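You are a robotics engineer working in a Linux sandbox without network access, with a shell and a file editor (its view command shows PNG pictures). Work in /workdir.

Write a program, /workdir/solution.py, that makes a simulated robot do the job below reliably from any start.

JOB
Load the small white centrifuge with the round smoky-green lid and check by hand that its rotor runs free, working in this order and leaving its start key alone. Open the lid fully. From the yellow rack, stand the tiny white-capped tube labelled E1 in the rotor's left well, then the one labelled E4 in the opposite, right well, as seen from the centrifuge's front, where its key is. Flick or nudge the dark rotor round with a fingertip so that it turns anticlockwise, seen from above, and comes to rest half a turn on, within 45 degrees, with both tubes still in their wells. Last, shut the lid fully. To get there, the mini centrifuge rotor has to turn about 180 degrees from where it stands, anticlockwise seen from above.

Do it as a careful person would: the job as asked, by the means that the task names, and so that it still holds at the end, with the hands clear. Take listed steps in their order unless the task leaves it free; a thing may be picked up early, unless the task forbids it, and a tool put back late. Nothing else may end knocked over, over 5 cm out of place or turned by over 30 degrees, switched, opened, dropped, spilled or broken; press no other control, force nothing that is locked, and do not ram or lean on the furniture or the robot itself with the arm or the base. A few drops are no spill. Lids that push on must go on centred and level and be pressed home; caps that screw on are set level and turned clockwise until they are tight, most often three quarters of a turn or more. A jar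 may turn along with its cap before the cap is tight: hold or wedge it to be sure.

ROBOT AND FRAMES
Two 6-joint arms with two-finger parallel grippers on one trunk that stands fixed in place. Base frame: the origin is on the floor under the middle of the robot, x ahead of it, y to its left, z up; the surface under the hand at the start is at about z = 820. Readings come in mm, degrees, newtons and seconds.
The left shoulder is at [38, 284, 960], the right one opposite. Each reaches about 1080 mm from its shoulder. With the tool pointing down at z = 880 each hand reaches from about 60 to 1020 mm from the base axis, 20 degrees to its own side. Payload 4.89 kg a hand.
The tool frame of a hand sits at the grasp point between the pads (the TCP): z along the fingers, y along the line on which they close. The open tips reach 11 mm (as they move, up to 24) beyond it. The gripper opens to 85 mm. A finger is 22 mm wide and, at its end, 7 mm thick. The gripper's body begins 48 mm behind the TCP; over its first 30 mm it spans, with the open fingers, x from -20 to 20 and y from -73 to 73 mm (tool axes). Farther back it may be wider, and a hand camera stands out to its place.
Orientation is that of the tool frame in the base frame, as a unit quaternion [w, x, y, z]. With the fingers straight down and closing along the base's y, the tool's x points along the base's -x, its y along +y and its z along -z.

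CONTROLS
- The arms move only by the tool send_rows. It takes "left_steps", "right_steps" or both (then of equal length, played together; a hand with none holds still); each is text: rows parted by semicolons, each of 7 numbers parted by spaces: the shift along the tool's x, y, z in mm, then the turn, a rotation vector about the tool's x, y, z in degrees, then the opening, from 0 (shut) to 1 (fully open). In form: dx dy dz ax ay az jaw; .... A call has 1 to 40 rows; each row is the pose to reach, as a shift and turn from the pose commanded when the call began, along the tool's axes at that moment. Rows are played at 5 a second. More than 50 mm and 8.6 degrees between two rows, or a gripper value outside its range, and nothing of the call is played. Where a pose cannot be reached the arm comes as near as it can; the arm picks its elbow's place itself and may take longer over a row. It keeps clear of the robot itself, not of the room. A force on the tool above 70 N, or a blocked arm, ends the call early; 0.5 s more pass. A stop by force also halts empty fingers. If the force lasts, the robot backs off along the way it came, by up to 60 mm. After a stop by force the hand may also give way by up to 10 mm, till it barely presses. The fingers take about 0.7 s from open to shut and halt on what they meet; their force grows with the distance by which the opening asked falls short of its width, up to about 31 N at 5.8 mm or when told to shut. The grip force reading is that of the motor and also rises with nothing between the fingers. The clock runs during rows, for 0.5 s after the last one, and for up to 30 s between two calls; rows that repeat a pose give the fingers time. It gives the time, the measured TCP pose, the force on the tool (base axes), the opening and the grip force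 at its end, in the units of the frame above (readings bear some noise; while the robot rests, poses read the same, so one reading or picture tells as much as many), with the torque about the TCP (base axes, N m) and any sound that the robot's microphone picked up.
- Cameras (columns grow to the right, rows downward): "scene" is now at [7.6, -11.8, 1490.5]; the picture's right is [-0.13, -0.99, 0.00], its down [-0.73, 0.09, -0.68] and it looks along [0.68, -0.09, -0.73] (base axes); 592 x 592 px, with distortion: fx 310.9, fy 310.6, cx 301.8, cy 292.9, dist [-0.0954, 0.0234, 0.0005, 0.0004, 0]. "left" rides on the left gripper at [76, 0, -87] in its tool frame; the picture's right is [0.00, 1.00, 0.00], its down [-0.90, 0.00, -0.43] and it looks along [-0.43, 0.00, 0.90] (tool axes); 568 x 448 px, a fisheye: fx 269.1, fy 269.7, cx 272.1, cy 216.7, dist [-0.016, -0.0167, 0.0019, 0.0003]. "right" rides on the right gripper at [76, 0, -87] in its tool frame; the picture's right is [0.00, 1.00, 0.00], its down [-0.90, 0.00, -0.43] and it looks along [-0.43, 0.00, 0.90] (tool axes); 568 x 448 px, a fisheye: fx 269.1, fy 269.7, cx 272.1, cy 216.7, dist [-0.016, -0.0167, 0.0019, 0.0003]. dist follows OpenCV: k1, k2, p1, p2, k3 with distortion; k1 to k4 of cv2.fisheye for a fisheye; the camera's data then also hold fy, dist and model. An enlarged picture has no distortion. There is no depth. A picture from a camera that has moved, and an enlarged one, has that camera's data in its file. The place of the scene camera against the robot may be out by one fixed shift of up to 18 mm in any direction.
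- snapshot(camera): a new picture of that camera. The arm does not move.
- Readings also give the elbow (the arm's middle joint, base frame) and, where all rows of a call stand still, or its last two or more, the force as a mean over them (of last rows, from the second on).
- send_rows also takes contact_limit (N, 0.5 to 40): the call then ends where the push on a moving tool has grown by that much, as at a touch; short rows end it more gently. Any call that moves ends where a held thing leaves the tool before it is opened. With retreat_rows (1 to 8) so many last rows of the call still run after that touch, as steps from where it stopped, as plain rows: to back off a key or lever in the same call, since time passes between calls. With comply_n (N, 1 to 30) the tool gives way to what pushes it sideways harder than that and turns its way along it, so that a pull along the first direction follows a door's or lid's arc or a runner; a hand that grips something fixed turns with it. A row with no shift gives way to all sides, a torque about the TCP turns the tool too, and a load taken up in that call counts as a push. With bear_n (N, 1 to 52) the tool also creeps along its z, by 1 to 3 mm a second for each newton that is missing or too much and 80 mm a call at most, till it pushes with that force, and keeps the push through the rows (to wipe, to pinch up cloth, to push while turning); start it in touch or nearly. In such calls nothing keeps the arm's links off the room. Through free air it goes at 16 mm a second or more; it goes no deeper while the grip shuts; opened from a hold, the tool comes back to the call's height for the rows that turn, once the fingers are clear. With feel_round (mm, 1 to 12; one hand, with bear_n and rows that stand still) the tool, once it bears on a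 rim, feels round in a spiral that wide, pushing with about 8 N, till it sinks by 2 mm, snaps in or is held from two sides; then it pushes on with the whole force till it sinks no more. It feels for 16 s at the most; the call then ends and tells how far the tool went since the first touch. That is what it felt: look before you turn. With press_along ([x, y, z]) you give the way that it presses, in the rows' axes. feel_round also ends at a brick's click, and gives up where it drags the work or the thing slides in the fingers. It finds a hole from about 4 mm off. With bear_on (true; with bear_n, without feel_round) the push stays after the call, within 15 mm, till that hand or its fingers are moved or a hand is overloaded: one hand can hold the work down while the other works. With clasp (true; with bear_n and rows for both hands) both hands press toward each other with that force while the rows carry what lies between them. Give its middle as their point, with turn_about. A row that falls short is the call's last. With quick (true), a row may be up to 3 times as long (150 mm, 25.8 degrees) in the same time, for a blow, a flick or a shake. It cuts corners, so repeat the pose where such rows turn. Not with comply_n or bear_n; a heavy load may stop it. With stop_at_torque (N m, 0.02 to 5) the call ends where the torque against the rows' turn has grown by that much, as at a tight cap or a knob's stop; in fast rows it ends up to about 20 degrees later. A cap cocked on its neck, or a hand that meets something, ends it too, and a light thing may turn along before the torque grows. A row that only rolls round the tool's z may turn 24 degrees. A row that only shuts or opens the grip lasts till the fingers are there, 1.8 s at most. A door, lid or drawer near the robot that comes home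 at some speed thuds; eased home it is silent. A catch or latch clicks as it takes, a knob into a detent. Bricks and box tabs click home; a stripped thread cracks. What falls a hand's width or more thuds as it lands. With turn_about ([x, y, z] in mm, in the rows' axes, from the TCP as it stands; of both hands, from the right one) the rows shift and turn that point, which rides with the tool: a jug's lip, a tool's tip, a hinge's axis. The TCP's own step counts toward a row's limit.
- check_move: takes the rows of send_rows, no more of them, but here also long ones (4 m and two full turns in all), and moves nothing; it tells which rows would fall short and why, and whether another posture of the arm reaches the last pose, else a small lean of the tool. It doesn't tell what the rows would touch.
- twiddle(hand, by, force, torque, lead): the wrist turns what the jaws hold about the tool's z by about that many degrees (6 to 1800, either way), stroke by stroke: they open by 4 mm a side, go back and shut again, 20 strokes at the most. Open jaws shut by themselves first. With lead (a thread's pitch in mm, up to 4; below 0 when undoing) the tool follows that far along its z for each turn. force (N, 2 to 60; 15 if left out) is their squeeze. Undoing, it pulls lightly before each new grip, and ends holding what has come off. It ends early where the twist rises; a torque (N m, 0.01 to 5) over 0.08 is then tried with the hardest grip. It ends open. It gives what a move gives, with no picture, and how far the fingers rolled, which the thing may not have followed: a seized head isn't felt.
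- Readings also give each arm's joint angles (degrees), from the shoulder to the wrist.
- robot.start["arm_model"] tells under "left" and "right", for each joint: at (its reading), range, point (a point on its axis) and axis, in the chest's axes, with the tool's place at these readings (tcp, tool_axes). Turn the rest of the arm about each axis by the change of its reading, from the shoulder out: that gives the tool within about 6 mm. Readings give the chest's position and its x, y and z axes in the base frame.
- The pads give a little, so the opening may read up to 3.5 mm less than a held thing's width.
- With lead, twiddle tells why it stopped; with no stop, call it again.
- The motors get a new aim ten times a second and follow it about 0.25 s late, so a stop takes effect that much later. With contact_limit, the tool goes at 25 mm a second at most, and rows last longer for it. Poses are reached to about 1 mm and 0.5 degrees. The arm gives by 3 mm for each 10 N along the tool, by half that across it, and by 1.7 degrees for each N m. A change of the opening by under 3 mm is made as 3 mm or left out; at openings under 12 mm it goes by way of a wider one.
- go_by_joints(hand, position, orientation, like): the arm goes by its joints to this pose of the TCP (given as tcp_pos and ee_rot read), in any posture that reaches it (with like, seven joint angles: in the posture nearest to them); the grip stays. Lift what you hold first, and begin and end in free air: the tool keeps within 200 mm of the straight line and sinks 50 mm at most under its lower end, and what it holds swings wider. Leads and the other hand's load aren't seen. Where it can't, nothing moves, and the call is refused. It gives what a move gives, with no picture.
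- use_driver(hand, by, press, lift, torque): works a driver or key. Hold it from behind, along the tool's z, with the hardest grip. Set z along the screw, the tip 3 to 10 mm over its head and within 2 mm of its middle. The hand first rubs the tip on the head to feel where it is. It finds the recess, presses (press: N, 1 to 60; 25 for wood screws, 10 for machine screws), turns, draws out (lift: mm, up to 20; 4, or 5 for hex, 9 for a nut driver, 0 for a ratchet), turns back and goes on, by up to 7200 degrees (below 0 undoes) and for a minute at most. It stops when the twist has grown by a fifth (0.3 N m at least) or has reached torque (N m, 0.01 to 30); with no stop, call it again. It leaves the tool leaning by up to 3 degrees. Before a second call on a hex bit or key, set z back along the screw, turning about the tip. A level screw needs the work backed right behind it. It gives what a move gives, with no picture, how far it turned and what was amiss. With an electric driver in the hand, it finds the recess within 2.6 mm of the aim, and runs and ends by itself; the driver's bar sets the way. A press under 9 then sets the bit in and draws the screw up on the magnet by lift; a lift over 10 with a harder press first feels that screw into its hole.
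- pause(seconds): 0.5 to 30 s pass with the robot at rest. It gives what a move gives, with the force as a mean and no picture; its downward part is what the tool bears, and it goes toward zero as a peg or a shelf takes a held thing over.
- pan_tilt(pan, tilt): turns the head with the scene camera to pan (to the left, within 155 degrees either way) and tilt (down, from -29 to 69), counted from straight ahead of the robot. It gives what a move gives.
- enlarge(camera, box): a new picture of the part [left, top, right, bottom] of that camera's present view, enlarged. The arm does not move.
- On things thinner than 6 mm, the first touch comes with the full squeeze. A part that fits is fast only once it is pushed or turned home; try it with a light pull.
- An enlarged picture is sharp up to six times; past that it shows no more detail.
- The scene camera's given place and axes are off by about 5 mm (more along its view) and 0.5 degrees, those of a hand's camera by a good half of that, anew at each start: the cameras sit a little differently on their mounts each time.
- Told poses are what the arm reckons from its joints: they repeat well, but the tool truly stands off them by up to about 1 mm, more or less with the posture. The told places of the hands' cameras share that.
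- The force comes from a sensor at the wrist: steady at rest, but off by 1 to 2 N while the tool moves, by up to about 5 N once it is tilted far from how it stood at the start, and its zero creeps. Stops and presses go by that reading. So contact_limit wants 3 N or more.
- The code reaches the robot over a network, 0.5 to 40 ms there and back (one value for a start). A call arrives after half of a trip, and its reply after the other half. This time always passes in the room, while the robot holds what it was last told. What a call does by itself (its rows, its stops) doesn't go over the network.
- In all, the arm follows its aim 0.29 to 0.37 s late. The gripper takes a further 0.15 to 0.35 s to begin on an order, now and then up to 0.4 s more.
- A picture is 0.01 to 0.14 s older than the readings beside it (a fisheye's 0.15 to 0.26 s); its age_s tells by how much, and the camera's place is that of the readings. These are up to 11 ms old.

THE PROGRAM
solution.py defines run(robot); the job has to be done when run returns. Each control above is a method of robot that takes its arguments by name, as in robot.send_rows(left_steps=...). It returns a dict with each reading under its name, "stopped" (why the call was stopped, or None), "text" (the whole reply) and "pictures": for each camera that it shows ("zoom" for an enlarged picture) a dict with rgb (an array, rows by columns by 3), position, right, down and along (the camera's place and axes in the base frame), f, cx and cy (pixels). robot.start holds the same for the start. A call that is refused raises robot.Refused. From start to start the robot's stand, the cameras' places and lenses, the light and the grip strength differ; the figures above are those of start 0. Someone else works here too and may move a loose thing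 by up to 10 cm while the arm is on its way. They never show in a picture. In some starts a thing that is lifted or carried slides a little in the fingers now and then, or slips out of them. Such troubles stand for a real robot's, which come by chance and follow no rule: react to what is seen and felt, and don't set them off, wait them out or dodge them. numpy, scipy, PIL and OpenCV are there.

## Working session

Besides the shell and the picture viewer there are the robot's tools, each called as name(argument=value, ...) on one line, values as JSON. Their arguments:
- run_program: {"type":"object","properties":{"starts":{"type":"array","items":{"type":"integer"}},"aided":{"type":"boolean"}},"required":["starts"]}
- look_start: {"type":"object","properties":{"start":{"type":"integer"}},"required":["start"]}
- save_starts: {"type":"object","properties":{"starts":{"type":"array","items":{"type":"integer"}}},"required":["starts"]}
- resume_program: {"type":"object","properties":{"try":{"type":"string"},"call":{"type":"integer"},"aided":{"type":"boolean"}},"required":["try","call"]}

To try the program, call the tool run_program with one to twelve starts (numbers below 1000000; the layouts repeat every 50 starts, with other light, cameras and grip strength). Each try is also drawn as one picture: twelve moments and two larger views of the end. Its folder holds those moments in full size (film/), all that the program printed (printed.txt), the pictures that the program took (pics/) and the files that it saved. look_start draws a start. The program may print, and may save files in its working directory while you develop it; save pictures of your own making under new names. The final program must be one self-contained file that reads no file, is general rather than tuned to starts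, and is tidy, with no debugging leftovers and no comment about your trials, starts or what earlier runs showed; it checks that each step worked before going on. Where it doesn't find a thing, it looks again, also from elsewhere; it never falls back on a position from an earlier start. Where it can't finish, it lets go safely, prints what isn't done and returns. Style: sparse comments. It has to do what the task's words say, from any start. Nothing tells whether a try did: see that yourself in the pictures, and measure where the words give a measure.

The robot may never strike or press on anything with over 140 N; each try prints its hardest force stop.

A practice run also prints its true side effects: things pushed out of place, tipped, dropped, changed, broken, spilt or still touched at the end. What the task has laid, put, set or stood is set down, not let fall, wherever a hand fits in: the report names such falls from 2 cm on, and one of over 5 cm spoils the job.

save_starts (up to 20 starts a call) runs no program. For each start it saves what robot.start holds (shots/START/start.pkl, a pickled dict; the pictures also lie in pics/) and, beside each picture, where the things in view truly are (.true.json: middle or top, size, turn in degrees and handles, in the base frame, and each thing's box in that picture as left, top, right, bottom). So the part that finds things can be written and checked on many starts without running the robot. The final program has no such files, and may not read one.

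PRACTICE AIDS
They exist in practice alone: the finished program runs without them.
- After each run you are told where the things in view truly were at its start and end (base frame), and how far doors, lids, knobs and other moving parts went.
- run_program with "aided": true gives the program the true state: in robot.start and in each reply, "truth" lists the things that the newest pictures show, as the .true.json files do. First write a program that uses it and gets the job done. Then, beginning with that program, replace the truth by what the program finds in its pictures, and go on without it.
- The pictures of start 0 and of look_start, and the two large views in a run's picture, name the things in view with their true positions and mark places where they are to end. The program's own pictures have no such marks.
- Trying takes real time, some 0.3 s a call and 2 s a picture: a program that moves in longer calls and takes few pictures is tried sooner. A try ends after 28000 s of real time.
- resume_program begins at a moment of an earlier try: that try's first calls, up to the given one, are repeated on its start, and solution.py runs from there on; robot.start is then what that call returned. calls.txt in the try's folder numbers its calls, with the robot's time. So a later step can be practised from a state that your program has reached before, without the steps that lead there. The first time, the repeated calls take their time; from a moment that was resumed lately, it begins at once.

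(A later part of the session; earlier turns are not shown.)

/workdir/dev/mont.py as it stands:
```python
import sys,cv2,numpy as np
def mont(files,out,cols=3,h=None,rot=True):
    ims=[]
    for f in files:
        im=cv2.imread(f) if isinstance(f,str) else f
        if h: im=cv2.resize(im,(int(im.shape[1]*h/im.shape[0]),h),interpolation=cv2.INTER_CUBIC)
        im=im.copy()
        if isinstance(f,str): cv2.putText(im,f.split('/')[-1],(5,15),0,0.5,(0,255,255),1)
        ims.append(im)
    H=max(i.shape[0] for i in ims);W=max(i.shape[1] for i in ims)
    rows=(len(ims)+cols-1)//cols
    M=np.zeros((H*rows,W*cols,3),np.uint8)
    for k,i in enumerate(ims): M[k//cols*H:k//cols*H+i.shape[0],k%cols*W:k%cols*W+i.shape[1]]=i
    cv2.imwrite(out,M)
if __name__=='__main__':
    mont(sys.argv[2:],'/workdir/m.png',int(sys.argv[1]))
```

```bash
cd /workdir/runs; sed -n '/CATCH/,$p' 012_start2/printed.txt | grep -v PUSH | cut -c1-170 | head -120
```

```text
CATCH 15.576905982896603
l 3 want [727.    0.  987.3] err [-0.87 -0.6   0.27] ang [ 0.14 -0.1  -0.08] f [-0.2 -2.7 -1.4] None open 52.5 43.6 stop None t 60.7 []
  TT {'lid': ([763.0, 0.0, 950.0], 11.1), 'mini centrifuge': ([758.0, 0.0, 874.0], -90.0), 'rotor': ([765.0, 0.0, 876.0], 0.0), 'micro tube rack': ([620.0, 10.0, 831.0], 
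l 11 want [ 785.6    0.  1047. ] err [-1.73 -0.5  -0.04] ang [ 0.   -0.41  0.  ] f [ 0.7 -6.7 -0.4] None open 52.5 43.2 stop None t 63.5 []
r 3 want [672.6 -61.2 918.4] err [ 0.  -0.5 -0.9] ang [-0.09 -0.06 -0.04] f [0.9 0.9 0.6] None open 0.0 32.4 stop None t 64.7 []
r 15 want [ 450. -330. 1100.] err [ 1.2 -1.  -0.7] ang [ 0.07 -0.04  0.39] f [0.  0.3 0.1] None open 0.0 32.4 stop None t 68.3 []
l 4 want [ 785.6    0.  1047. ] err [-0.33  1.3   0.16] ang [-0.22 -0.19  0.24] f [-1.3 -0.6  0. ] [-1.68, -1.08, 0.24] open 85.3 0.0 stop None t 70.4 []
l 3 want [ 785.6    0.  1082. ] err [ -0.33   1.4  -33.74] ang [-0.22 -0.3   0.24] f [-1.6 -0.4 -0.3] None open 85.3 0.1 stop None t 71.2 []
l 6 want [ 693.    0. 1082.] err [ -1.    0.9 -34.1] ang [-0.14 -0.07  0.09] f [ 0.1  0.9 -0.4] None open 85.3 0.1 stop None t 73.2 []
l 9 want [ 673.4    0.  1025. ] err [ -1.     0.8  -33.49] ang [-0.44 -0.05  0.38] f [0.7 3.1 0.1] None open 0.0 35.6 stop None t 75.6 []
  TT {'lid': ([791.0, 0.0, 995.0], 48.7), 'mini centrifuge': ([758.0, 0.0, 874.0], -90.0), 'rotor': ([765.0, 0.0, 876.0], 0.0), 'micro tube rack': ([620.0, 10.0, 831.0], 
HALF 48.7
l 3 want [ 713.4    0.  1025. ] err [ -0.2    1.3  -34.09] ang [-0.44  0.11  0.38] f [ 1.2  2.9 -0.1] None open 0.0 34.9 stop None t 76.8 []
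l 19 want [ 830.9    0.  1072.5] err [ -0.73   1.7  -33.17] ang [-0.44  0.11  0.38] f [0.9 2.7 0.1] None open 0.0 35.2 stop None t 81.2 []
l 11 want [ 847.2    0.  1069.8] err [-11.69   1.3  -31.05] ang [-0.44 -0.05  0.38] f [ 0.   2.8 -0.2] None open 0.0 33.8 stop stopped in row 6 (left hand): the force on 
l 3 want [ 775.5    1.3 1038.7] err [ 0.3  0.9 -0.6] ang [ 0.05 -0.   -0.25] f [ 1.3  2.2 -1.1] None open 0.0 35.6 stop None t 84.1 []
  TT {'lid': ([860.0, 1.0, 1012.0], 100.0), 'mini centrifuge': ([758.0, 0.0, 874.0], -90.0), 'rotor': ([765.0, 0.0, 876.0], -0.0), 'micro tube rack': ([620.0, 10.0, 831.0
OPEN 100.0
l 12 want [ 725.    -0.8 1030. ] err [-0.    0.58 -0.6 ] ang [ 0.34  0.   -0.11] f [-0.8 -0.1 -0.6] None open 85.3 0.0 stop None t 87.2 []
l 10 want [765.   -0.8 985. ] err [ 0.4   0.58 -1.2 ] ang [ 0.31 -0.08 -0.1 ] f [-1.5  0.1 -0.1] None open 85.3 0.1 stop None t 89.8 []
  TT {'lid': ([860.0, 1.0, 1012.0], 100.0), 'mini centrifuge': ([758.0, 0.0, 874.0], -90.0), 'rotor': ([765.0, 0.0, 876.0], -0.0), 'micro tube rack': ([620.0, 10.0, 831.0
l 19 want [765.   -0.8 985. ] err [-0.1   0.68 -0.7 ] ang [-0.02 -0.26 -0.1 ] f [-0.1  0.1 -1.1] None open 85.3 0.0 stop None t 94.2 []
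  TT {'lid': ([860.0, 1.0, 1012.0], 100.0), 'mini centrifuge': ([758.0, 0.0, 874.0], -90.0), 'rotor': ([765.0, 0.0, 876.0], -0.0), 'micro tube rack': ([620.0, 10.0, 831.0
l 10 want [765.   -0.8 985. ] err [-0.1   0.68 -0.7 ] ang [ 0.23 -0.11 -0.23] f [-1.2 -0.1 -0.2] None open 85.3 0.0 stop None t 96.8 []
  TT {'lid': ([860.0, 1.0, 1012.0], 100.0), 'mini centrifuge': ([758.0, 0.0, 874.0], -90.0), 'rotor': ([765.0, 0.0, 876.0], -0.0), 'micro tube rack': ([620.0, 10.0, 831.0
  TT {'lid': ([860.0, 1.0, 1012.0], 100.0), 'mini centrifuge': ([758.0, 0.0, 874.0], -90.0), 'rotor': ([765.0, 0.0, 876.0], -0.0), 'micro tube rack': ([620.0, 10.0, 831.0
l 7 want [ 610.   41. 1000.] err [ 0.   0.9 -0.7] ang [ 0.23 -0.23 -0.23] f [-0.1 -0.5 -0.7] None open 33.6 0.1 stop None t 98.9 []
l 4 want [610.  41. 915.] err [ 0.1  0.9 -0.7] ang [ 0.23 -0.11 -0.34] f [-0.6 -0.8 -0.2] None open 33.6 0.1 stop None t 100.3 []
  TT {'lid': ([860.0, 1.0, 1012.0], 100.0), 'mini centrifuge': ([758.0, 0.0, 874.0], -90.0), 'rotor': ([765.0, 0.0, 876.0], -0.0), 'micro tube rack': ([620.0, 10.0, 831.0
l 5 want [610.  41. 879.] err [ 0.3  1.4 -0.9] ang [ 0.23 -0.11 -0.34] f [-1.   0.  -0.2] None open 33.6 0.0 stop None t 101.9 []
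l 5 want [610.  41. 879.] err [ 0.4  1.4 -0.8] ang [ 0.23 -0.11 -0.34] f [-0.8  0.3  0.2] [-0.96, 0.37, 0.05] open 12.8 43.5 stop None t 104.1 []
  TT {'lid': ([860.0, 1.0, 1012.0], 100.0), 'mini centrifuge': ([758.0, 0.0, 874.0], -90.0), 'rotor': ([765.0, 0.0, 876.0], -0.0), 'micro tube rack': ([620.0, 11.0, 831.0
l 5 want [610.  41. 910.] err [ 0.4  1.6 -0.4] ang [ 0.23 -0.11 -0.34] f [-0.8  0.3 -0.8] None open 12.8 44.2 stop None t 105.7 []
l 4 want [ 610.   41. 1000.] err [ 0.4  1.2 -0.4] ang [ 0.23 -0.11 -0.34] f [-0.5  0.3 -1.3] None open 12.8 43.8 stop None t 107.1 []
l 7 want [ 765.   34. 1000.] err [ 0.3  0.9 -0.5] ang [ 0.23 -0.11 -0.34] f [-1.3  0.8 -0.1] None open 12.8 43.7 stop None t 109.2 []
  TT {'lid': ([860.0, 1.0, 1012.0], 100.0), 'mini centrifuge': ([758.0, 0.0, 874.0], -90.0), 'rotor': ([765.0, 0.0, 876.0], -0.0), 'micro tube rack': ([620.0, 11.0, 831.0
l 3 want [765.  34. 955.] err [ 0.1  1.  -0.1] ang [ 0.23 -0.23 -0.34] f [-1.1  0.5 -0.6] None open 12.8 43.5 stop None t 110.4 []
  TT {'lid': ([860.0, 1.0, 1012.0], 100.0), 'mini centrifuge': ([758.0, 0.0, 874.0], -90.0), 'rotor': ([765.0, 0.0, 876.0], -0.0), 'micro tube rack': ([620.0, 11.0, 831.0
l 2 want [765.  34. 955.] err [ 0.1  1.  -0.2] ang [ 0.23 -0.11 -0.34] f [-0.9  0.  -0.4] [-0.88, 0.34, -0.46] open 12.8 43.9 stop None t 111.4 []
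l 18 want [765.  34. 922.] err [0.4 1.1 3.8] ang [ 0.23 -0.11 -0.34] f [-0.6 -0.1  0.4] None open 12.8 44.0 stop stopped in row 17 (left hand): the force on the tool chan
INSERT [0, 0] 925.8
l 4 want [765.4  35.1 925.8] err [0.1 0.  0. ] ang [0. 0. 0.] f [-0.5  0.2 -0.1] [-0.6, 0.01, 0.03] open 21.2 0.1 stop None t 117.2 []
l 3 want [765.  34. 985.] err [0.3 0.  0. ] ang [-0.   -0.11 -0.  ] f [-0.4 -0.5  0. ] None open 21.2 0.0 stop None t 118.3 []
l 3 want [765.   -0.8 985. ] err [-0.4  -0.42 -0.3 ] ang [ 0.11 -0.    0.  ] f [-0.8  0.1  0.1] None open 85.3 0.0 stop None t 120.2 []
  TT {'lid': ([860.0, 1.0, 1012.0], 100.0), 'mini centrifuge': ([758.0, 0.0, 874.0], -90.0), 'rotor': ([765.0, 0.0, 876.0], -0.0), 'micro tube rack': ([620.0, 11.0, 831.0
l 7 want [ 610.  -21. 1000.] err [ 0.2 -1.1  0.2] ang [ 0.34 -0.23  0.23] f [ 0.1  1.  -0.3] None open 33.9 0.1 stop None t 122.2 []
l 4 want [610. -21. 915.] err [ 0.1 -0.6 -0.2] ang [-0.23  0.    0.23] f [-0.9  0.   0.3] None open 33.9 0.1 stop None t 123.6 []
  TT {'lid': ([860.0, 1.0, 1012.0], 100.0), 'mini centrifuge': ([758.0, 0.0, 874.0], -90.0), 'rotor': ([765.0, 0.0, 876.0], -0.0), 'micro tube rack': ([620.0, 11.0, 831.0
l 5 want [610. -21. 879.] err [ 0.4 -0.5  0.1] ang [-0.23  0.    0.23] f [-0.2  0.7  0. ] None open 33.9 0.1 stop None t 125.2 []
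l 5 want [610. -21. 879.] err [ 0.3 -0.5  0.1] ang [-0.23  0.    0.23] f [-0.4  0.4 -0.3] [-0.36, 0.5, -0.18] open 12.5 44.1 stop None t 127.4 []
  TT {'lid': ([860.0, 1.0, 1012.0], 100.0), 'mini centrifuge': ([758.0, 0.0, 874.0], -90.0), 'rotor': ([765.0, 0.0, 876.0], -0.0), 'micro tube rack': ([620.0, 10.0, 831.0
l 5 want [610. -21. 910.] err [ 0.2 -0.7  0. ] ang [-0.23  0.    0.23] f [-0.6  0.3 -0.4] None open 12.5 43.3 stop None t 129.0 []
l 4 want [ 610.  -21. 1000.] err [ 0.1 -0.7  0.4] ang [-0.23  0.    0.23] f [-1.   1.2 -0.9] None open 12.5 43.8 stop None t 130.4 []
l 7 want [ 766.  -34. 1000.] err [ 0.1  0.  -0.9] ang [-0.11  0.    0.23] f [-1.2  0.3  0.2] None open 12.5 44.1 stop None t 132.4 []
  TT {'lid': ([860.0, 1.0, 1012.0], 100.0), 'mini centrifuge': ([758.0, 0.0, 874.0], -90.0), 'rotor': ([765.0, 0.0, 876.0], -0.0), 'micro tube rack': ([620.0, 10.0, 831.0
l 3 want [766. -34. 955.] err [ 0.5 -0.3 -0.6] ang [-0.23  0.    0.23] f [-0.6  0.5  0.1] None open 12.5 44.2 stop None t 133.7 []
  TT {'lid': ([860.0, 1.0, 1012.0], 100.0), 'mini centrifuge': ([758.0, 0.0, 874.0], -90.0), 'rotor': ([765.0, 0.0, 876.0], -0.0), 'micro tube rack': ([620.0, 10.0, 831.0
l 2 want [766. -34. 955.] err [ 0.5 -0.3 -0.4] ang [-0.23  0.    0.23] f [-0.4  0.4  0. ] [-0.53, 0.45, 0.05] open 12.5 43.5 stop None t 134.7 []
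l 18 want [766. -34. 922.] err [ 0.6 -0.3  5.1] ang [-0.23  0.    0.23] f [-0.8 -0.3  0.6] None open 12.5 43.8 stop stopped in row 17 (left hand): the force on the tool c
INSERT [0, 0] 927.1
l 4 want [766.6 -34.3 927.1] err [0. 0. 0.] ang [0. 0. 0.] f [-1.1 -0.3  0.3] [-0.8, -0.31, 0.35] open 21.2 0.0 stop None t 140.3 []
l 3 want [766. -34. 985.] err [-0.5 -0.4  0. ] ang [0. 0. 0.] f [-0.8  0.2 -0.8] None open 21.2 0.1 stop None t 141.5 []
l 3 want [765.   -0.8 985. ] err [-0.3   0.18  0.1 ] ang [0. 0. 0.] f [-0.5 -0.3 -0.2] None open 85.3 0.1 stop None t 143.3 []
  TT {'lid': ([860.0, 1.0, 1012.0], 100.0), 'mini centrifuge': ([758.0, 0.0, 874.0], -90.0), 'rotor': ([765.0, 0.0, 876.0], -0.0), 'micro tube rack': ([620.0, 10.0, 831.0
l 6 want [739.1  17.1 984. ] err [-0.73 -0.08  0.2 ] ang [-0.    0.   -0.04] f [-0.5 -0.2 -0.7] None open 0.0 35.7 stop None t 145.2 []
l 3 want [739.1  17.1 929. ] err [-0.53  0.02  0.2 ] ang [-0.    0.    0.07] f [-0.7  0.  -0.4] None open 0.0 35.1 stop None t 146.4 []
l 6 want [739.1  17.1 914. ] err [-0.33  0.12 -0.1 ] ang [-0.    0.    0.07] f [-0.3 -0.7  0.3] None open 0.0 35.9 stop None t 148.2 []
l 23 want [750.7 -27.5 914. ] err [-0.52 -0.58  0.3 ] ang [ 0.31 -0.08  0.1 ] f [-1.  -0.1 -0.4] None open 0.0 35.0 stop None t 153.4 []
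l 2 want [748.8 -26.5 914. ] err [-0.34  0.55  0.6 ] ang [ 0.31 -0.09 -0.16] f [-1.5  0.4 -1. ] None open 0.0 35.0 stop None t 154.4 []
l 4 want [748.8 -26.5 984. ] err [-0.04  0.15 -0.2 ] ang [ 0.31 -0.09 -0.01] f [-1.   0.3 -0.7] None open 0.0 35.4 stop None t 155.8 []
l 10 want [765.   0. 985.] err [-0.1 -0.2  0.1] ang [ 0.11  0.   -0.  ] f [-1.  -0.1 -0.6] None open 85.3 0.0 stop None t 158.4 []
  TT {'lid': ([860.0, 1.0, 1012.0], 100.0), 'mini centrifuge': ([758.0, 0.0, 874.0], -90.0), 'rotor': ([765.0, 0.0, 876.0], 88.7), 'micro tube rack': ([620.0, 10.0, 831.0
l 19 want [782.7  25.5 984. ] err [0.24 0.22 0.  ] ang [ 0.21 -0.15 -0.09] f [-1.  -0.5  0.6] None open 0.0 35.1 stop None t 162.8 []
l 3 want [782.7  25.5 929. ] err [-0.16  0.12  0.3 ] ang [ 0.21 -0.15 -0.09] f [-0.4  0.7 -0.8] None open 0.0 35.3 stop None t 164.0 []
l 6 want [782.7  25.5 914. ] err [-0.26  0.32  0.2 ] ang [ 0.21 -0.15 -0.09] f [-0.7  0.4  0.1] None open 0.0 35.0 stop None t 165.8 []
l 23 want [737.5  14.3 914. ] err [-0.38 -0.18 -0.1 ] ang [ 0.45 -0.11  0.24] f [-0.8  0.2 -0.7] None open 0.0 35.8 stop None t 171.0 []
l 2 want [738.5  16.2 914. ] err [-0.55  0.24  0.2 ] ang [ 0.44 -0.12 -0.15] f [-1.3 -0.2 -0.1] None open 0.0 35.4 stop None t 172.1 []
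l 4 want [738.5  16.2 984. ] err [-0.45  0.34  0.2 ] ang [ 0.44 -0.12 -0.15] f [-0.7  0.  -1. ] None open 0.0 35.5 stop None t 173.4 []
l 6 want [765.   0. 985.] err [ 0.  -0.1 -0.1] ang [ 0.11  0.23 -0.  ] f [-1.1  0.4  0.4] None open 85.3 0.1 stop None t 175.2 []
  TT {'lid': ([860.0, 1.0, 1012.0], 100.0), 'mini centrifuge': ([758.0, 0.0, 874.0], -90.0), 'rotor': ([765.0, 0.0, 876.0], 179.9), 'micro tube rack': ([620.0, 10.0, 831.
l 4 want [ 735.   60. 1040.] err [-0.4  0.2  0.5] ang [ 0.46 -0.11  0.  ] f [-0.9 -0.5 -0.7] None open 0.0 35.0 stop None t 176.7 []
l 13 want [ 821.9  132.6 1054.9] err [-0.07 -0.28  0.42] ang [ 0.07 -0.08 -0.21] f [1.4 2.  0.8] None open 0.0 35.7 stop None t 179.9 []
  TT {'lid': ([860.0, 1.0, 1012.0], 100.0), 'mini centrifuge': ([758.0, 0.0, 874.0], -90.0), 'rotor': ([765.0, 0.0, 876.0], 179.9), 'micro tube rack': ([620.0, 10.0, 831.
l 16 want [ 868.9   85.2 1033.7] err [ 0.13 -0.44  0.73] ang [ 0.19 -0.13 -0.12] f [1.3 1.4 0.4] None open 0.0 35.5 stop None t 183.7 []
l 15 want [ 789.1   84.4 1016.3] err [ 0.05 -0.34  0.71] ang [ 0.19 -0.13 -0.12] f [1.8 1.8 0.4] None open 0.0 35.5 stop None t 187.7 []
l 3 want [ 788.8  114.4 1031.3] err [-0.35 -0.14  0.91] ang [ 0.19 -0.13 -0.12] f [ 1.2  1.4 -0.2] None open 0.0 35.6 stop None t 188.9 []
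l 12 want [ 692.6   38.5 1092. ] err [-0.51  0.3   1.  ] ang [ 0.03  0.08 -0.1 ] f [ 0.2  1.6 -0.7] None open 85.3 0.1 stop None t 191.9 []
l 3 want [ 733.    -1.1 1102. ] err [-0.11 -0.2   0.2 ] ang [0.18 0.02 0.02] f [-0.4  0.2  0.3] None open 85.3 0.0 stop None t 193.1 []
  TT {'lid': ([795.0, 0.0, 998.0], 52.2), 'mini centrifuge': ([758.0, 0.0, 874.0], -90.0), 'rotor': ([765.0, 0.0, 876.0], 179.9), 'micro tube rack': ([620.0, 10.0, 831.0]
HALF2 52.2
l 4 want [ 788.7   -0.5 1081.9] err [-11.59   0.84   2.59] ang [ 0.15 -3.05 -0.12] f [-1.5  0.   0.6] None open 85.3 0.1 stop None t 194.5 []
  TT {'lid': ([795.0, 0.0, 998.0], 52.2), 'mini centrifuge': ([758.0, 0.0, 874.0], -90.0), 'rotor': ([765.0, 0.0, 876.0], 179.9), 'micro tube rack': ([620.0, 10.0, 831.0]
l 5 want [ 785.6   -0.6 1047. ] err [-9.84  0.77  2.06] ang [ 0.15 -3.05 -0.12] f [-1.3 -0.3  0.5] None open 85.3 0.0 stop None t 196.8 []
l 5 want [ 785.6   -0.6 1047. ] err [-9.94  0.47  2.06] ang [ 0.27 -3.05  0.1 ] f [-1.2  2.3  0.5] [-1.22, 0.06, 0.7] open 52.5 43.8 stop None t 199.2 []
l 13 want [723.4  -1.2 979.1] err [-7.6  0.8 -0.5] ang [ 0.12 -2.99 -0.17] f [-4.9  4.1  1.8] None open 52.5 43.2 stop None t 202.4 []
l 1 want [722.6  -1.2 977. ] err [-7.69  0.8  -0.51] ang [ 0.19 -2.86 -0.03] f [-6.3  5.  -0.1] None open 52.5 43.1 stop None t 203.2 []
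l 1 want [721.8  -1.2 974.9] err [-7.53  0.81 -0.6 ] ang [ 0.11 -2.69 -0.17] f [-0.5 -2.5 -1.4] None open 52.5 43.0 stop None t 204.0 []
l 1 want [721.1  -1.2 972.8] err [-7.6   0.92 -0.28] ang [ 0.33 -2.56 -0.09] f [-3.6  2.6  0.4] None open 52.5 43.8 stop None t 204.8 []
l 1 want [720.4  -1.2 970.6] err [-7.7   0.93 -0.25] ang [ 0.43 -2.69 -0.05] f [-2.5 -0.6  0. ] None open 52.5 42.8 stop None t 205.6 []
l 1 want [719.7  -1.2 968.5] err [-7.55  0.83 -0.4 ] ang [ 0.32 -2.67 -0.09] f [-4.8  0.8  1.2] None open 52.5 43.4 stop None t 206.4 []
l 1 want [719.1  -1.2 966.3] err [-7.43  0.54 -0.44] ang [ 0.27 -2.64  0.02] f [-4.6  2.8  0.5] None open 52.5 43.3 stop None t 207.2 []
l 1 want [718.5  -1.2 964.2] err [-7.25  0.54 -0.28] ang [ 0.33 -2.67  0.17] f [-5.7  2.7  1. ] None open 52.5 42.9 stop None t 208.0 []
l 1 want [718.   -1.2 962. ] err [-6.91  0.45  0.2 ] ang [ 0.26 -2.64  0.03] f [-6.7  3.7  1.1] None open 52.5 43.5 stop None t 208.8 []
l 1 want [717.5  -1.3 959.8] err [-6.6   0.45  1.39] ang [ 0.26 -2.92  0.03] f [-4.5  0.7  4.3] None open 52.5 43.3 stop None t 209.6 []
l 1 want [717.   -1.3 957.6] err [-6.54  0.56  2.38] ang [ 0.21 -3.31  0.14] f [-0.9  1.9  7.4] None open 52.5 43.5 stop None t 210.4 []
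l 1 want [716.6  -1.3 955.4] err [-6.41  0.26  0.68] ang [ 0.1  -3.03  0.09] f [-1.5  1.7  2.9] None open 52.5 43.4 stop None t 211.2 ['heard: click']
l 1 want [716.2  -1.3 953.2] err [-6.22  0.27  2.69] ang [ 0.19 -2.85  0.14] f [-2.4  3.2  6.2] None open 52.5 43.9 stop None t 212.0 []
l 1 want [715.9  -1.3 951. ] err [-6.17  0.27  4.61] ang [ 0.25 -3.33  0.29] f [-2.3  1.5 11. ] None open 52.5 43.2 stop None t 212.8 []
l 1 want [715.6  -1.3 948.8] err [-6.06  0.27  6.63] ang [ 0.14 -3.51  0.25] f [-1.6  3.4 15. ] None open 52.5 43.6 stop None t 213.6 []
l 1 want [715.3  -1.3 946.5] err [-6.08  0.28  8.56] ang [ 0.08 -3.54  0.09] f [-0.3  0.7 18.4] None open 52.5 43.4 stop None t 214.4 []
l 2 want [718.   -1.2 962. ] err [-6.11  0.35 -3.7 ] ang [ 0.22 -2.9   0.13] f [-2.7  0.3 -1.5] None open 52.5 43.0 stop None t 215.4 []
l 4 want [718.   -1.2 962. ] err [-5.41  0.75 -1.1 ] ang [ 0.22 -2.9   0.13] f [ 1.2  1.6 -0.6] [0.31, 1.53, -2.16] open 85.3 0.1 stop None t 217.4 []
l 3 want [682.7  -1.6 997.4] err [-6.95  0.8  -2.56] ang [ 0.22 -2.9   0.13] f [ 1.4  1.7 -0.6] None open 85.3 0.0 stop None t 218.6 []
  TT {'lid': ([762.0, 0.0, 935.0], -0.0), 'mini centrifuge': ([759.0, 0.0, 874.0], -89.0), 'rotor': ([766.0, 0.0, 876.0], 179.9), 'micro tube rack': ([620.0, 10.0, 831.0]
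l 8 want [ 748.    0. 1032.] err [-9.1  0.5  0.6] ang [ 0.23 -2.86 -0.11] f [-0.5  0.4 -0.4] None open 85.3 0.1 stop None t 220.9 []
  TT {'lid': ([762.0, 0.0, 935.0], -0.0), 'mini centrifuge': ([759.0, 0.0, 874.0], -89.0), 'rotor': ([766.0, 0.0, 876.0], 179.9), 'micro tube rack': ([620.0, 10.0, 831.0]
l 14 want [ 500.  250. 1150.] err [-14.2   0.6 -12. ] ang [ 0.23 -2.98 -0.11] f [-0.7 -0.5 -0.3] None open 85.3 0.0 stop None t 224.3 []
```

```bash
cd /workdir/runs; python - <<'E'
import re
prev=None;last=[]
for l in open('012_start1/printed.txt'):
    if l.startswith('  TT'):
        m=re.search(r"'micro tube rack': (\(.*?\))\} (.*)",l)
        if m and m.group(1)!=prev:
            print(''.join(x[:150]+'\n' for x in last[-8:]),l); prev=m.group(1)
        last=[]
    else: last.append(l.strip())
E
grep -n -B6 -A6 MOVED 012_start1/printed.txt | cut -c1-300; cd 012_start1; python ../../dev/mont.py 4 cap0.png grip0.png hover0.png miss0.png cap1.png grip1.png hover1.png loaded1.png rotor0.png rotor2.png turned0.png turned1.png
```

```text
l 16 want [ 648.    0. 1032.] err [-0.6  0.4 -0.8] ang [0.11 0.11 0.  ] f [ 0.1  0.5 -0.2] None open 85.1 0.0 stop None t 8.7 []
   TT {'lid': ([661.0, 0.0, 935.0], -0.0), 'mini centrifuge': ([658.0, 0.0, 874.0], -90.0), 'micro tube rack': ([520.0, 10.0, 831.0], -90.0)} [([510.0, 41.0, 849.0], 0), ([510.0, -21.0, 849.0], 0)]

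l 5 want [510.  41. 879.] err [ 0.1 -2.3 -0.7] ang [-0.23 -0.23  0.23] f [ 0.6 -0.5  0.9] None open 33.7 0.1 stop None t 103.9 []
l 5 want [510.  41. 879.] err [ 0.1 -2.3 -0.7] ang [-0.23 -0.23  0.23] f [ 0.2 -0.5  0.6] [0.34, -0.61, 0.72] open 12.9 38.6 stop None t 106.1 []
   TT {'lid': ([761.0, -1.0, 1012.0], 100.0), 'mini centrifuge': ([659.0, -1.0, 874.0], -90.0), 'rotor': ([666.0, -1.0, 876.0], 0.0), 'micro tube rack': ([520.0, 6.0, 831.0], -89.0)} [([510.0, 38.0, 850.0], 0), ([510.0, -25.0, 849.0], 0)]

116-l 3 want [666.  33. 985.] err [-0.3  0.5  0.8] ang [ 0.   -0.11  0.  ] f [0.7 0.1 0.2] None open 21.1 0.0 stop None t 128.8 []
117-l 3 want [666.   -0.2 985. ] err [-0.2   0.52  0.3 ] ang [0.11 0.   0.  ] f [-0.4 -0.3  0.3] None open 85.1 0.1 stop None t 130.0 []
118-  TT {'lid': ([761.0, -1.0, 1012.0], 100.0), 'mini centrifuge': ([659.0, -1.0, 874.0], -90.0), 'rotor': ([666.0, -1.0, 876.0], 0.3), 'micro tube rack': ([520.0, 6.0, 831.0], -89.0)} [([666.0, 33.0, 897.0], 0), ([510.0, -25.0, 849.0], 0)]
119-l 7 want [ 510.  -21. 1000.] err [-0.3  0.5  0.2] ang [-0.23  0.23  0.23] f [0.8 0.1 0.4] None open 34.3 0.1 stop None t 132.0 []
120-l 4 want [510. -21. 915.] err [-0.1  0.6  0.4] ang [-0.23  0.34  0.23] f [-0.2  0.1  0.4] None open 34.3 0.3 stop None t 133.4 []
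121-  TT {'lid': ([761.0, -1.0, 1012.0], 100.0), 'mini centrifuge': ([659.0, -1.0, 874.0], -90.0), 'rotor': ([666.0, -1.0, 876.0], 0.3), 'micro tube rack': ([520.0, 6.0, 831.0], -89.0)} [([666.0, 33.0, 897.0], 0), ([510.0, -25.0, 849.0], 0)]
122:MOVED
123-l 2 want [510. -25. 915.] err [ 0.   0.5 -0.3] ang [-0.23  0.23  0.23] f [0.1 0.2 0.7] None open 34.3 0.1 stop None t 134.5 []
124-  TT {'lid': ([761.0, -1.0, 1012.0], 100.0), 'mini centrifuge': ([659.0, -1.0, 874.0], -90.0), 'rotor': ([666.0, -1.0, 876.0], 0.3), 'micro tube rack': ([520.0, 6.0, 831.0], -89.0)} [([666.0, 33.0, 897.0], 0), ([510.0, -25.0, 849.0], 0)]
125-l 5 want [510. -25. 879.] err [0.2 0.5 0.2] ang [-0.23  0.23  0.23] f [-0.3 -0.6  0.6] None open 34.3 0.2 stop None t 136.1 []
126-l 5 want [510. -25. 879.] err [0.2 0.5 0.2] ang [-0.23  0.23  0.23] f [-0.3 -0.6  0.8] [-0.05, -0.45, 0.52] open 12.9 39.7 stop None t 138.3 []
127-  TT {'lid': ([761.0, -1.0, 1012.0], 100.0), 'mini centrifuge': ([659.0, -1.0, 874.0], -90.0), 'rotor': ([666.0, -1.0, 876.0], 0.3), 'micro tube rack': ([520.0, 6.0, 831.0], -89.0)} [([666.0, 33.0, 897.0], 0), ([510.0, -25.0, 850.0], 0)]
128-l 5 want [510. -25. 910.] err [0.  0.6 0.5] ang [-0.23  0.23  0.23] f [ 0.  -0.2 -0.7] None open 12.9 38.9 stop None t 139.9 []
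```

View /workdir/m.png

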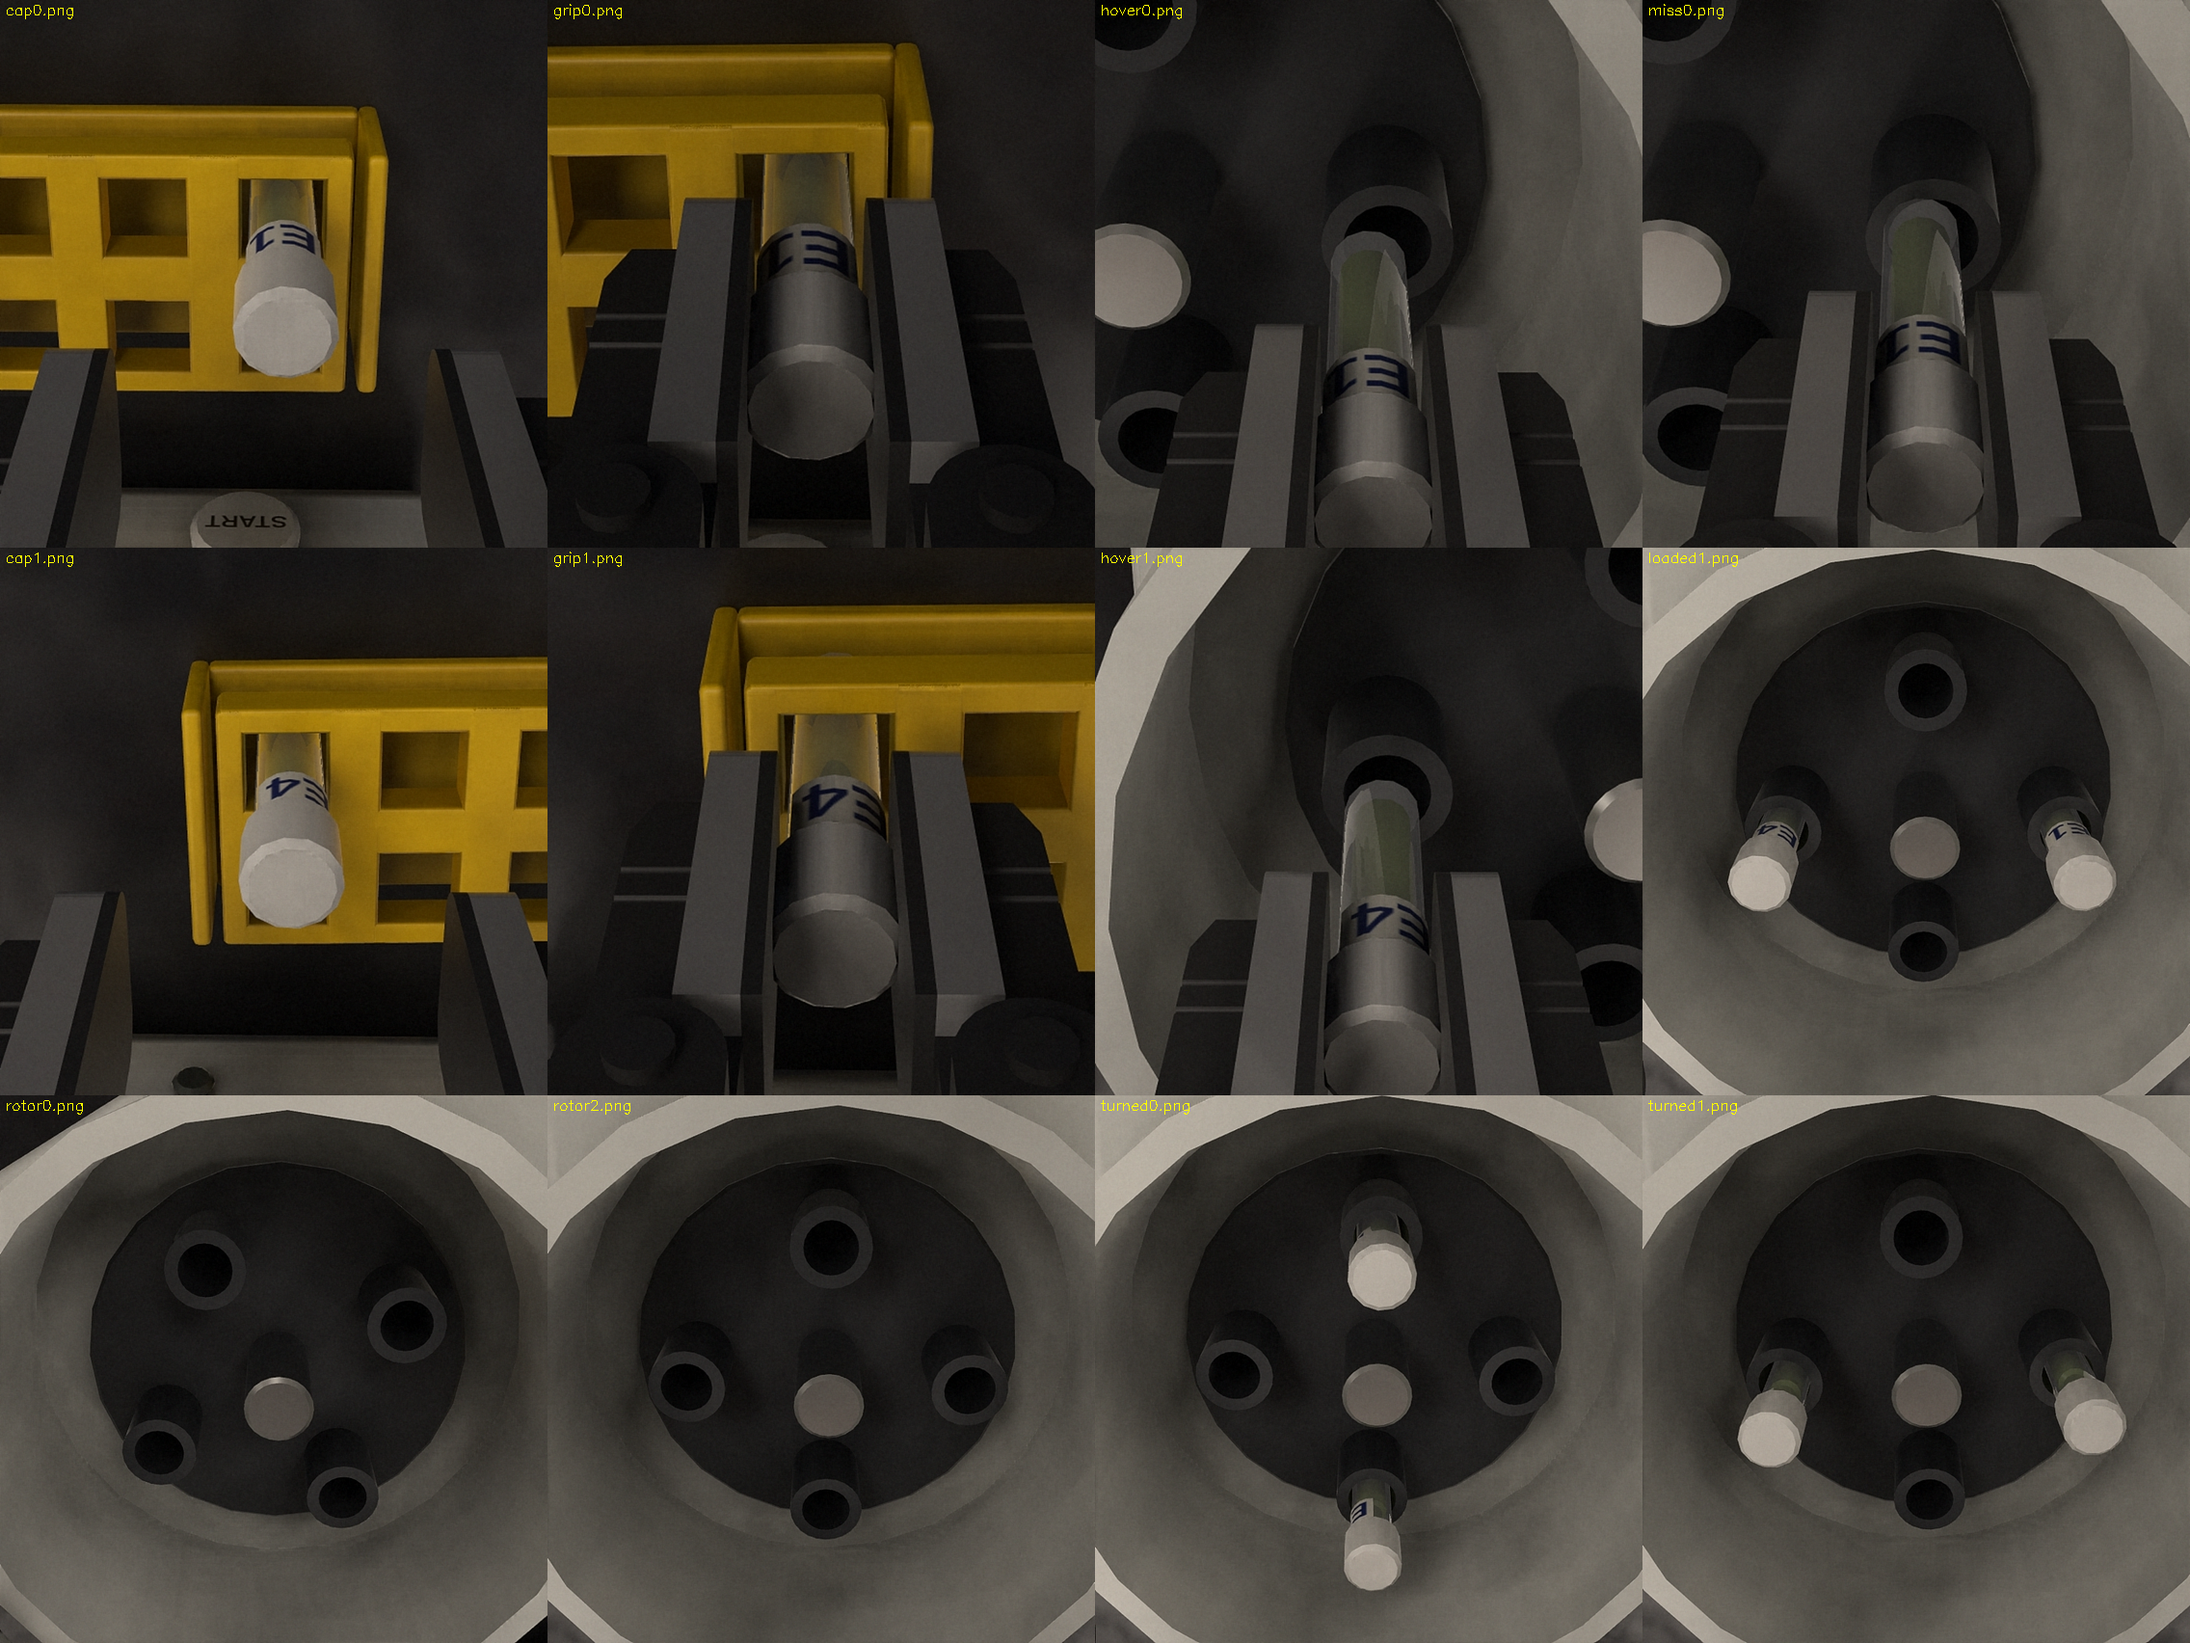

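```bash
cd /workdir/runs/012_start3; python ../../dev/mont.py 3 crack.png half.png open.png wide.png hook0.png half2.png half3.png end0.png end.png
```

```text
(no output)
```

View /workdir/m.png

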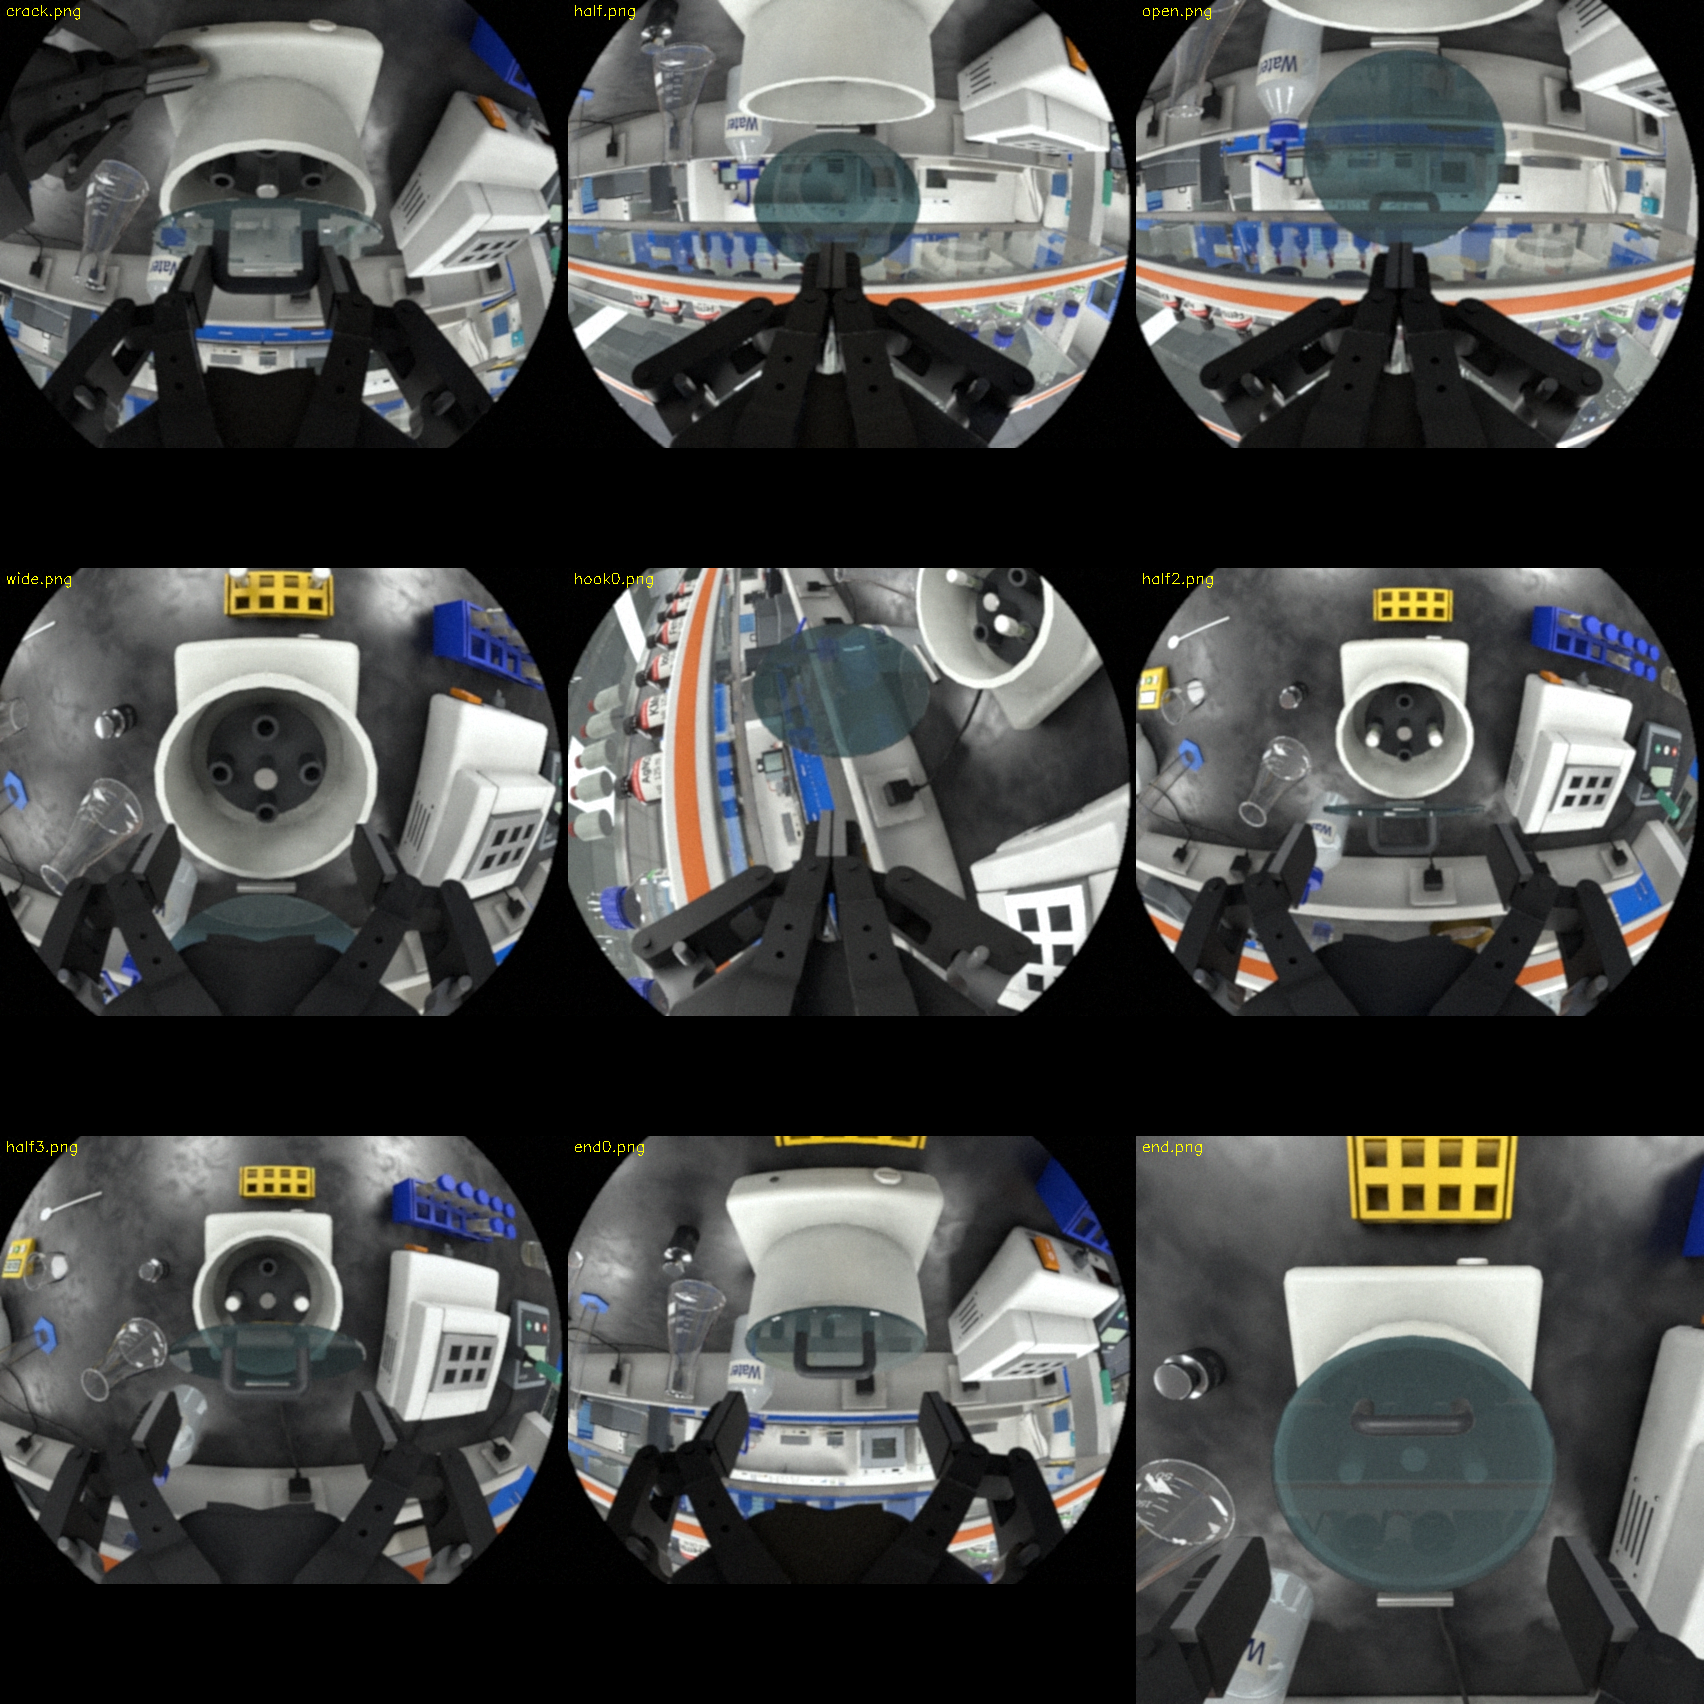

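```bash
cd /workdir/dev; cat > vis.py <<'E'
import itertools

import cv2
import numpy as np
from scipy.ndimage import map_coordinates
from scipy.spatial.transform import Rotation

X, Y, Z = np.eye(3)
BENCH = 820.0
HINGE = np.array([78.0, 0.0, 112.0])


def turn(axis, degrees):
    return Rotation.from_rotvec(np.multiply.outer(np.radians(degrees), axis)).as_matrix()


class View:
    def __init__(self, picture, offset=0.0):
        self.picture = picture
        self.origin = np.array(picture['position']) + offset
        self.axes = np.array([picture['right'], picture['down'], picture['along']])
        rgb = cv2.GaussianBlur(picture['rgb'].astype(np.float32), (0, 0), 1.0)
        r, g, b = np.moveaxis(np.log(rgb + 8), -1, 0)
        lit = g > np.median(g)
        rg, bg = r - g - np.median((r - g)[lit]), b - g - np.median((b - g)[lit])
        self.layers = {'light': g, 'white': b,
                       'teal': np.maximum(-rg - 1.5 * np.abs(bg), 0),
                       'yellow': np.maximum(-bg - 2 * np.abs(rg - 0.15), 0)}

    def project(self, points):
        pic = self.picture
        x, y, z = np.moveaxis((points - self.origin) @ self.axes.T, -1, 0)
        if pic.get('model') == 'fisheye':
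            r = np.hypot(x, y) + 1e-9
            t = np.arctan2(r, z)
            gain = t * np.polyval([*pic['dist'][3::-1], 1], t * t) / r
        else:
            gain = 1 / np.maximum(z, 1)
            if pic.get('model'):
                k1, k2 = pic['dist'][:2]
                gain = gain * np.polyval([k2, k1, 1], (x * x + y * y) * gain ** 2)
        return np.stack([pic['f'] * gain * x + pic['cx'], pic.get('fy', pic['f']) * gain * y + pic['cy']], -1)

    def sample(self, layer, points):
        u, v = np.moveaxis(self.project(points), -1, 0)
        return map_coordinates(self.layers[layer], [v, u], order=1, cval=np.nan)
E
cat > t1.py <<'E'
from vis import *
import pickle,json,glob,sys
from mont import mont
ims=[]
for s in range(0,40,7):
    st=pickle.load(open(f'../shots/{s}/start.pkl','rb'))
    v=View(st['pictures']['scene'])
    g=np.stack(np.meshgrid(np.arange(1100,350,-2.5),np.arange(650,-650,-2.5),indexing='ij'),-1)
    P=np.concatenate([g,g[...,:1]*0+937],-1)
    uv=v.project(P).astype(np.float32)
    o=cv2.remap(v.picture['rgb'],uv[...,0],uv[...,1],cv2.INTER_LINEAR)[...,::-1]
    t=np.nan_to_num(v.sample('teal',P));y=np.nan_to_num(v.sample('yellow',P))
    ims+=[o,np.dstack([t*800]*3).clip(0,255).astype(np.uint8),np.dstack([y*200]*3).clip(0,255).astype(np.uint8)]
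mont(ims,'/workdir/m.png',3)
print({k:v for k,v in v.picture.items() if k!='rgb'})
E
python t1.py
```

```text
{'position': array([   6.6,  -29.3, 1494.8]), 'right': array([-0.302 , -0.9533,  0.    ]), 'down': array([-0.6673,  0.2113, -0.7142]), 'along': array([ 0.6809, -0.2157, -0.6999]), 'f': 269.3, 'cx': 301.8, 'cy': 292.9, 'fy': 269.0, 'dist': array([-0.0954,  0.0234,  0.0005,  0.0004,  0.    ]), 'model': 'radial', 'age_s': 0.044}
```

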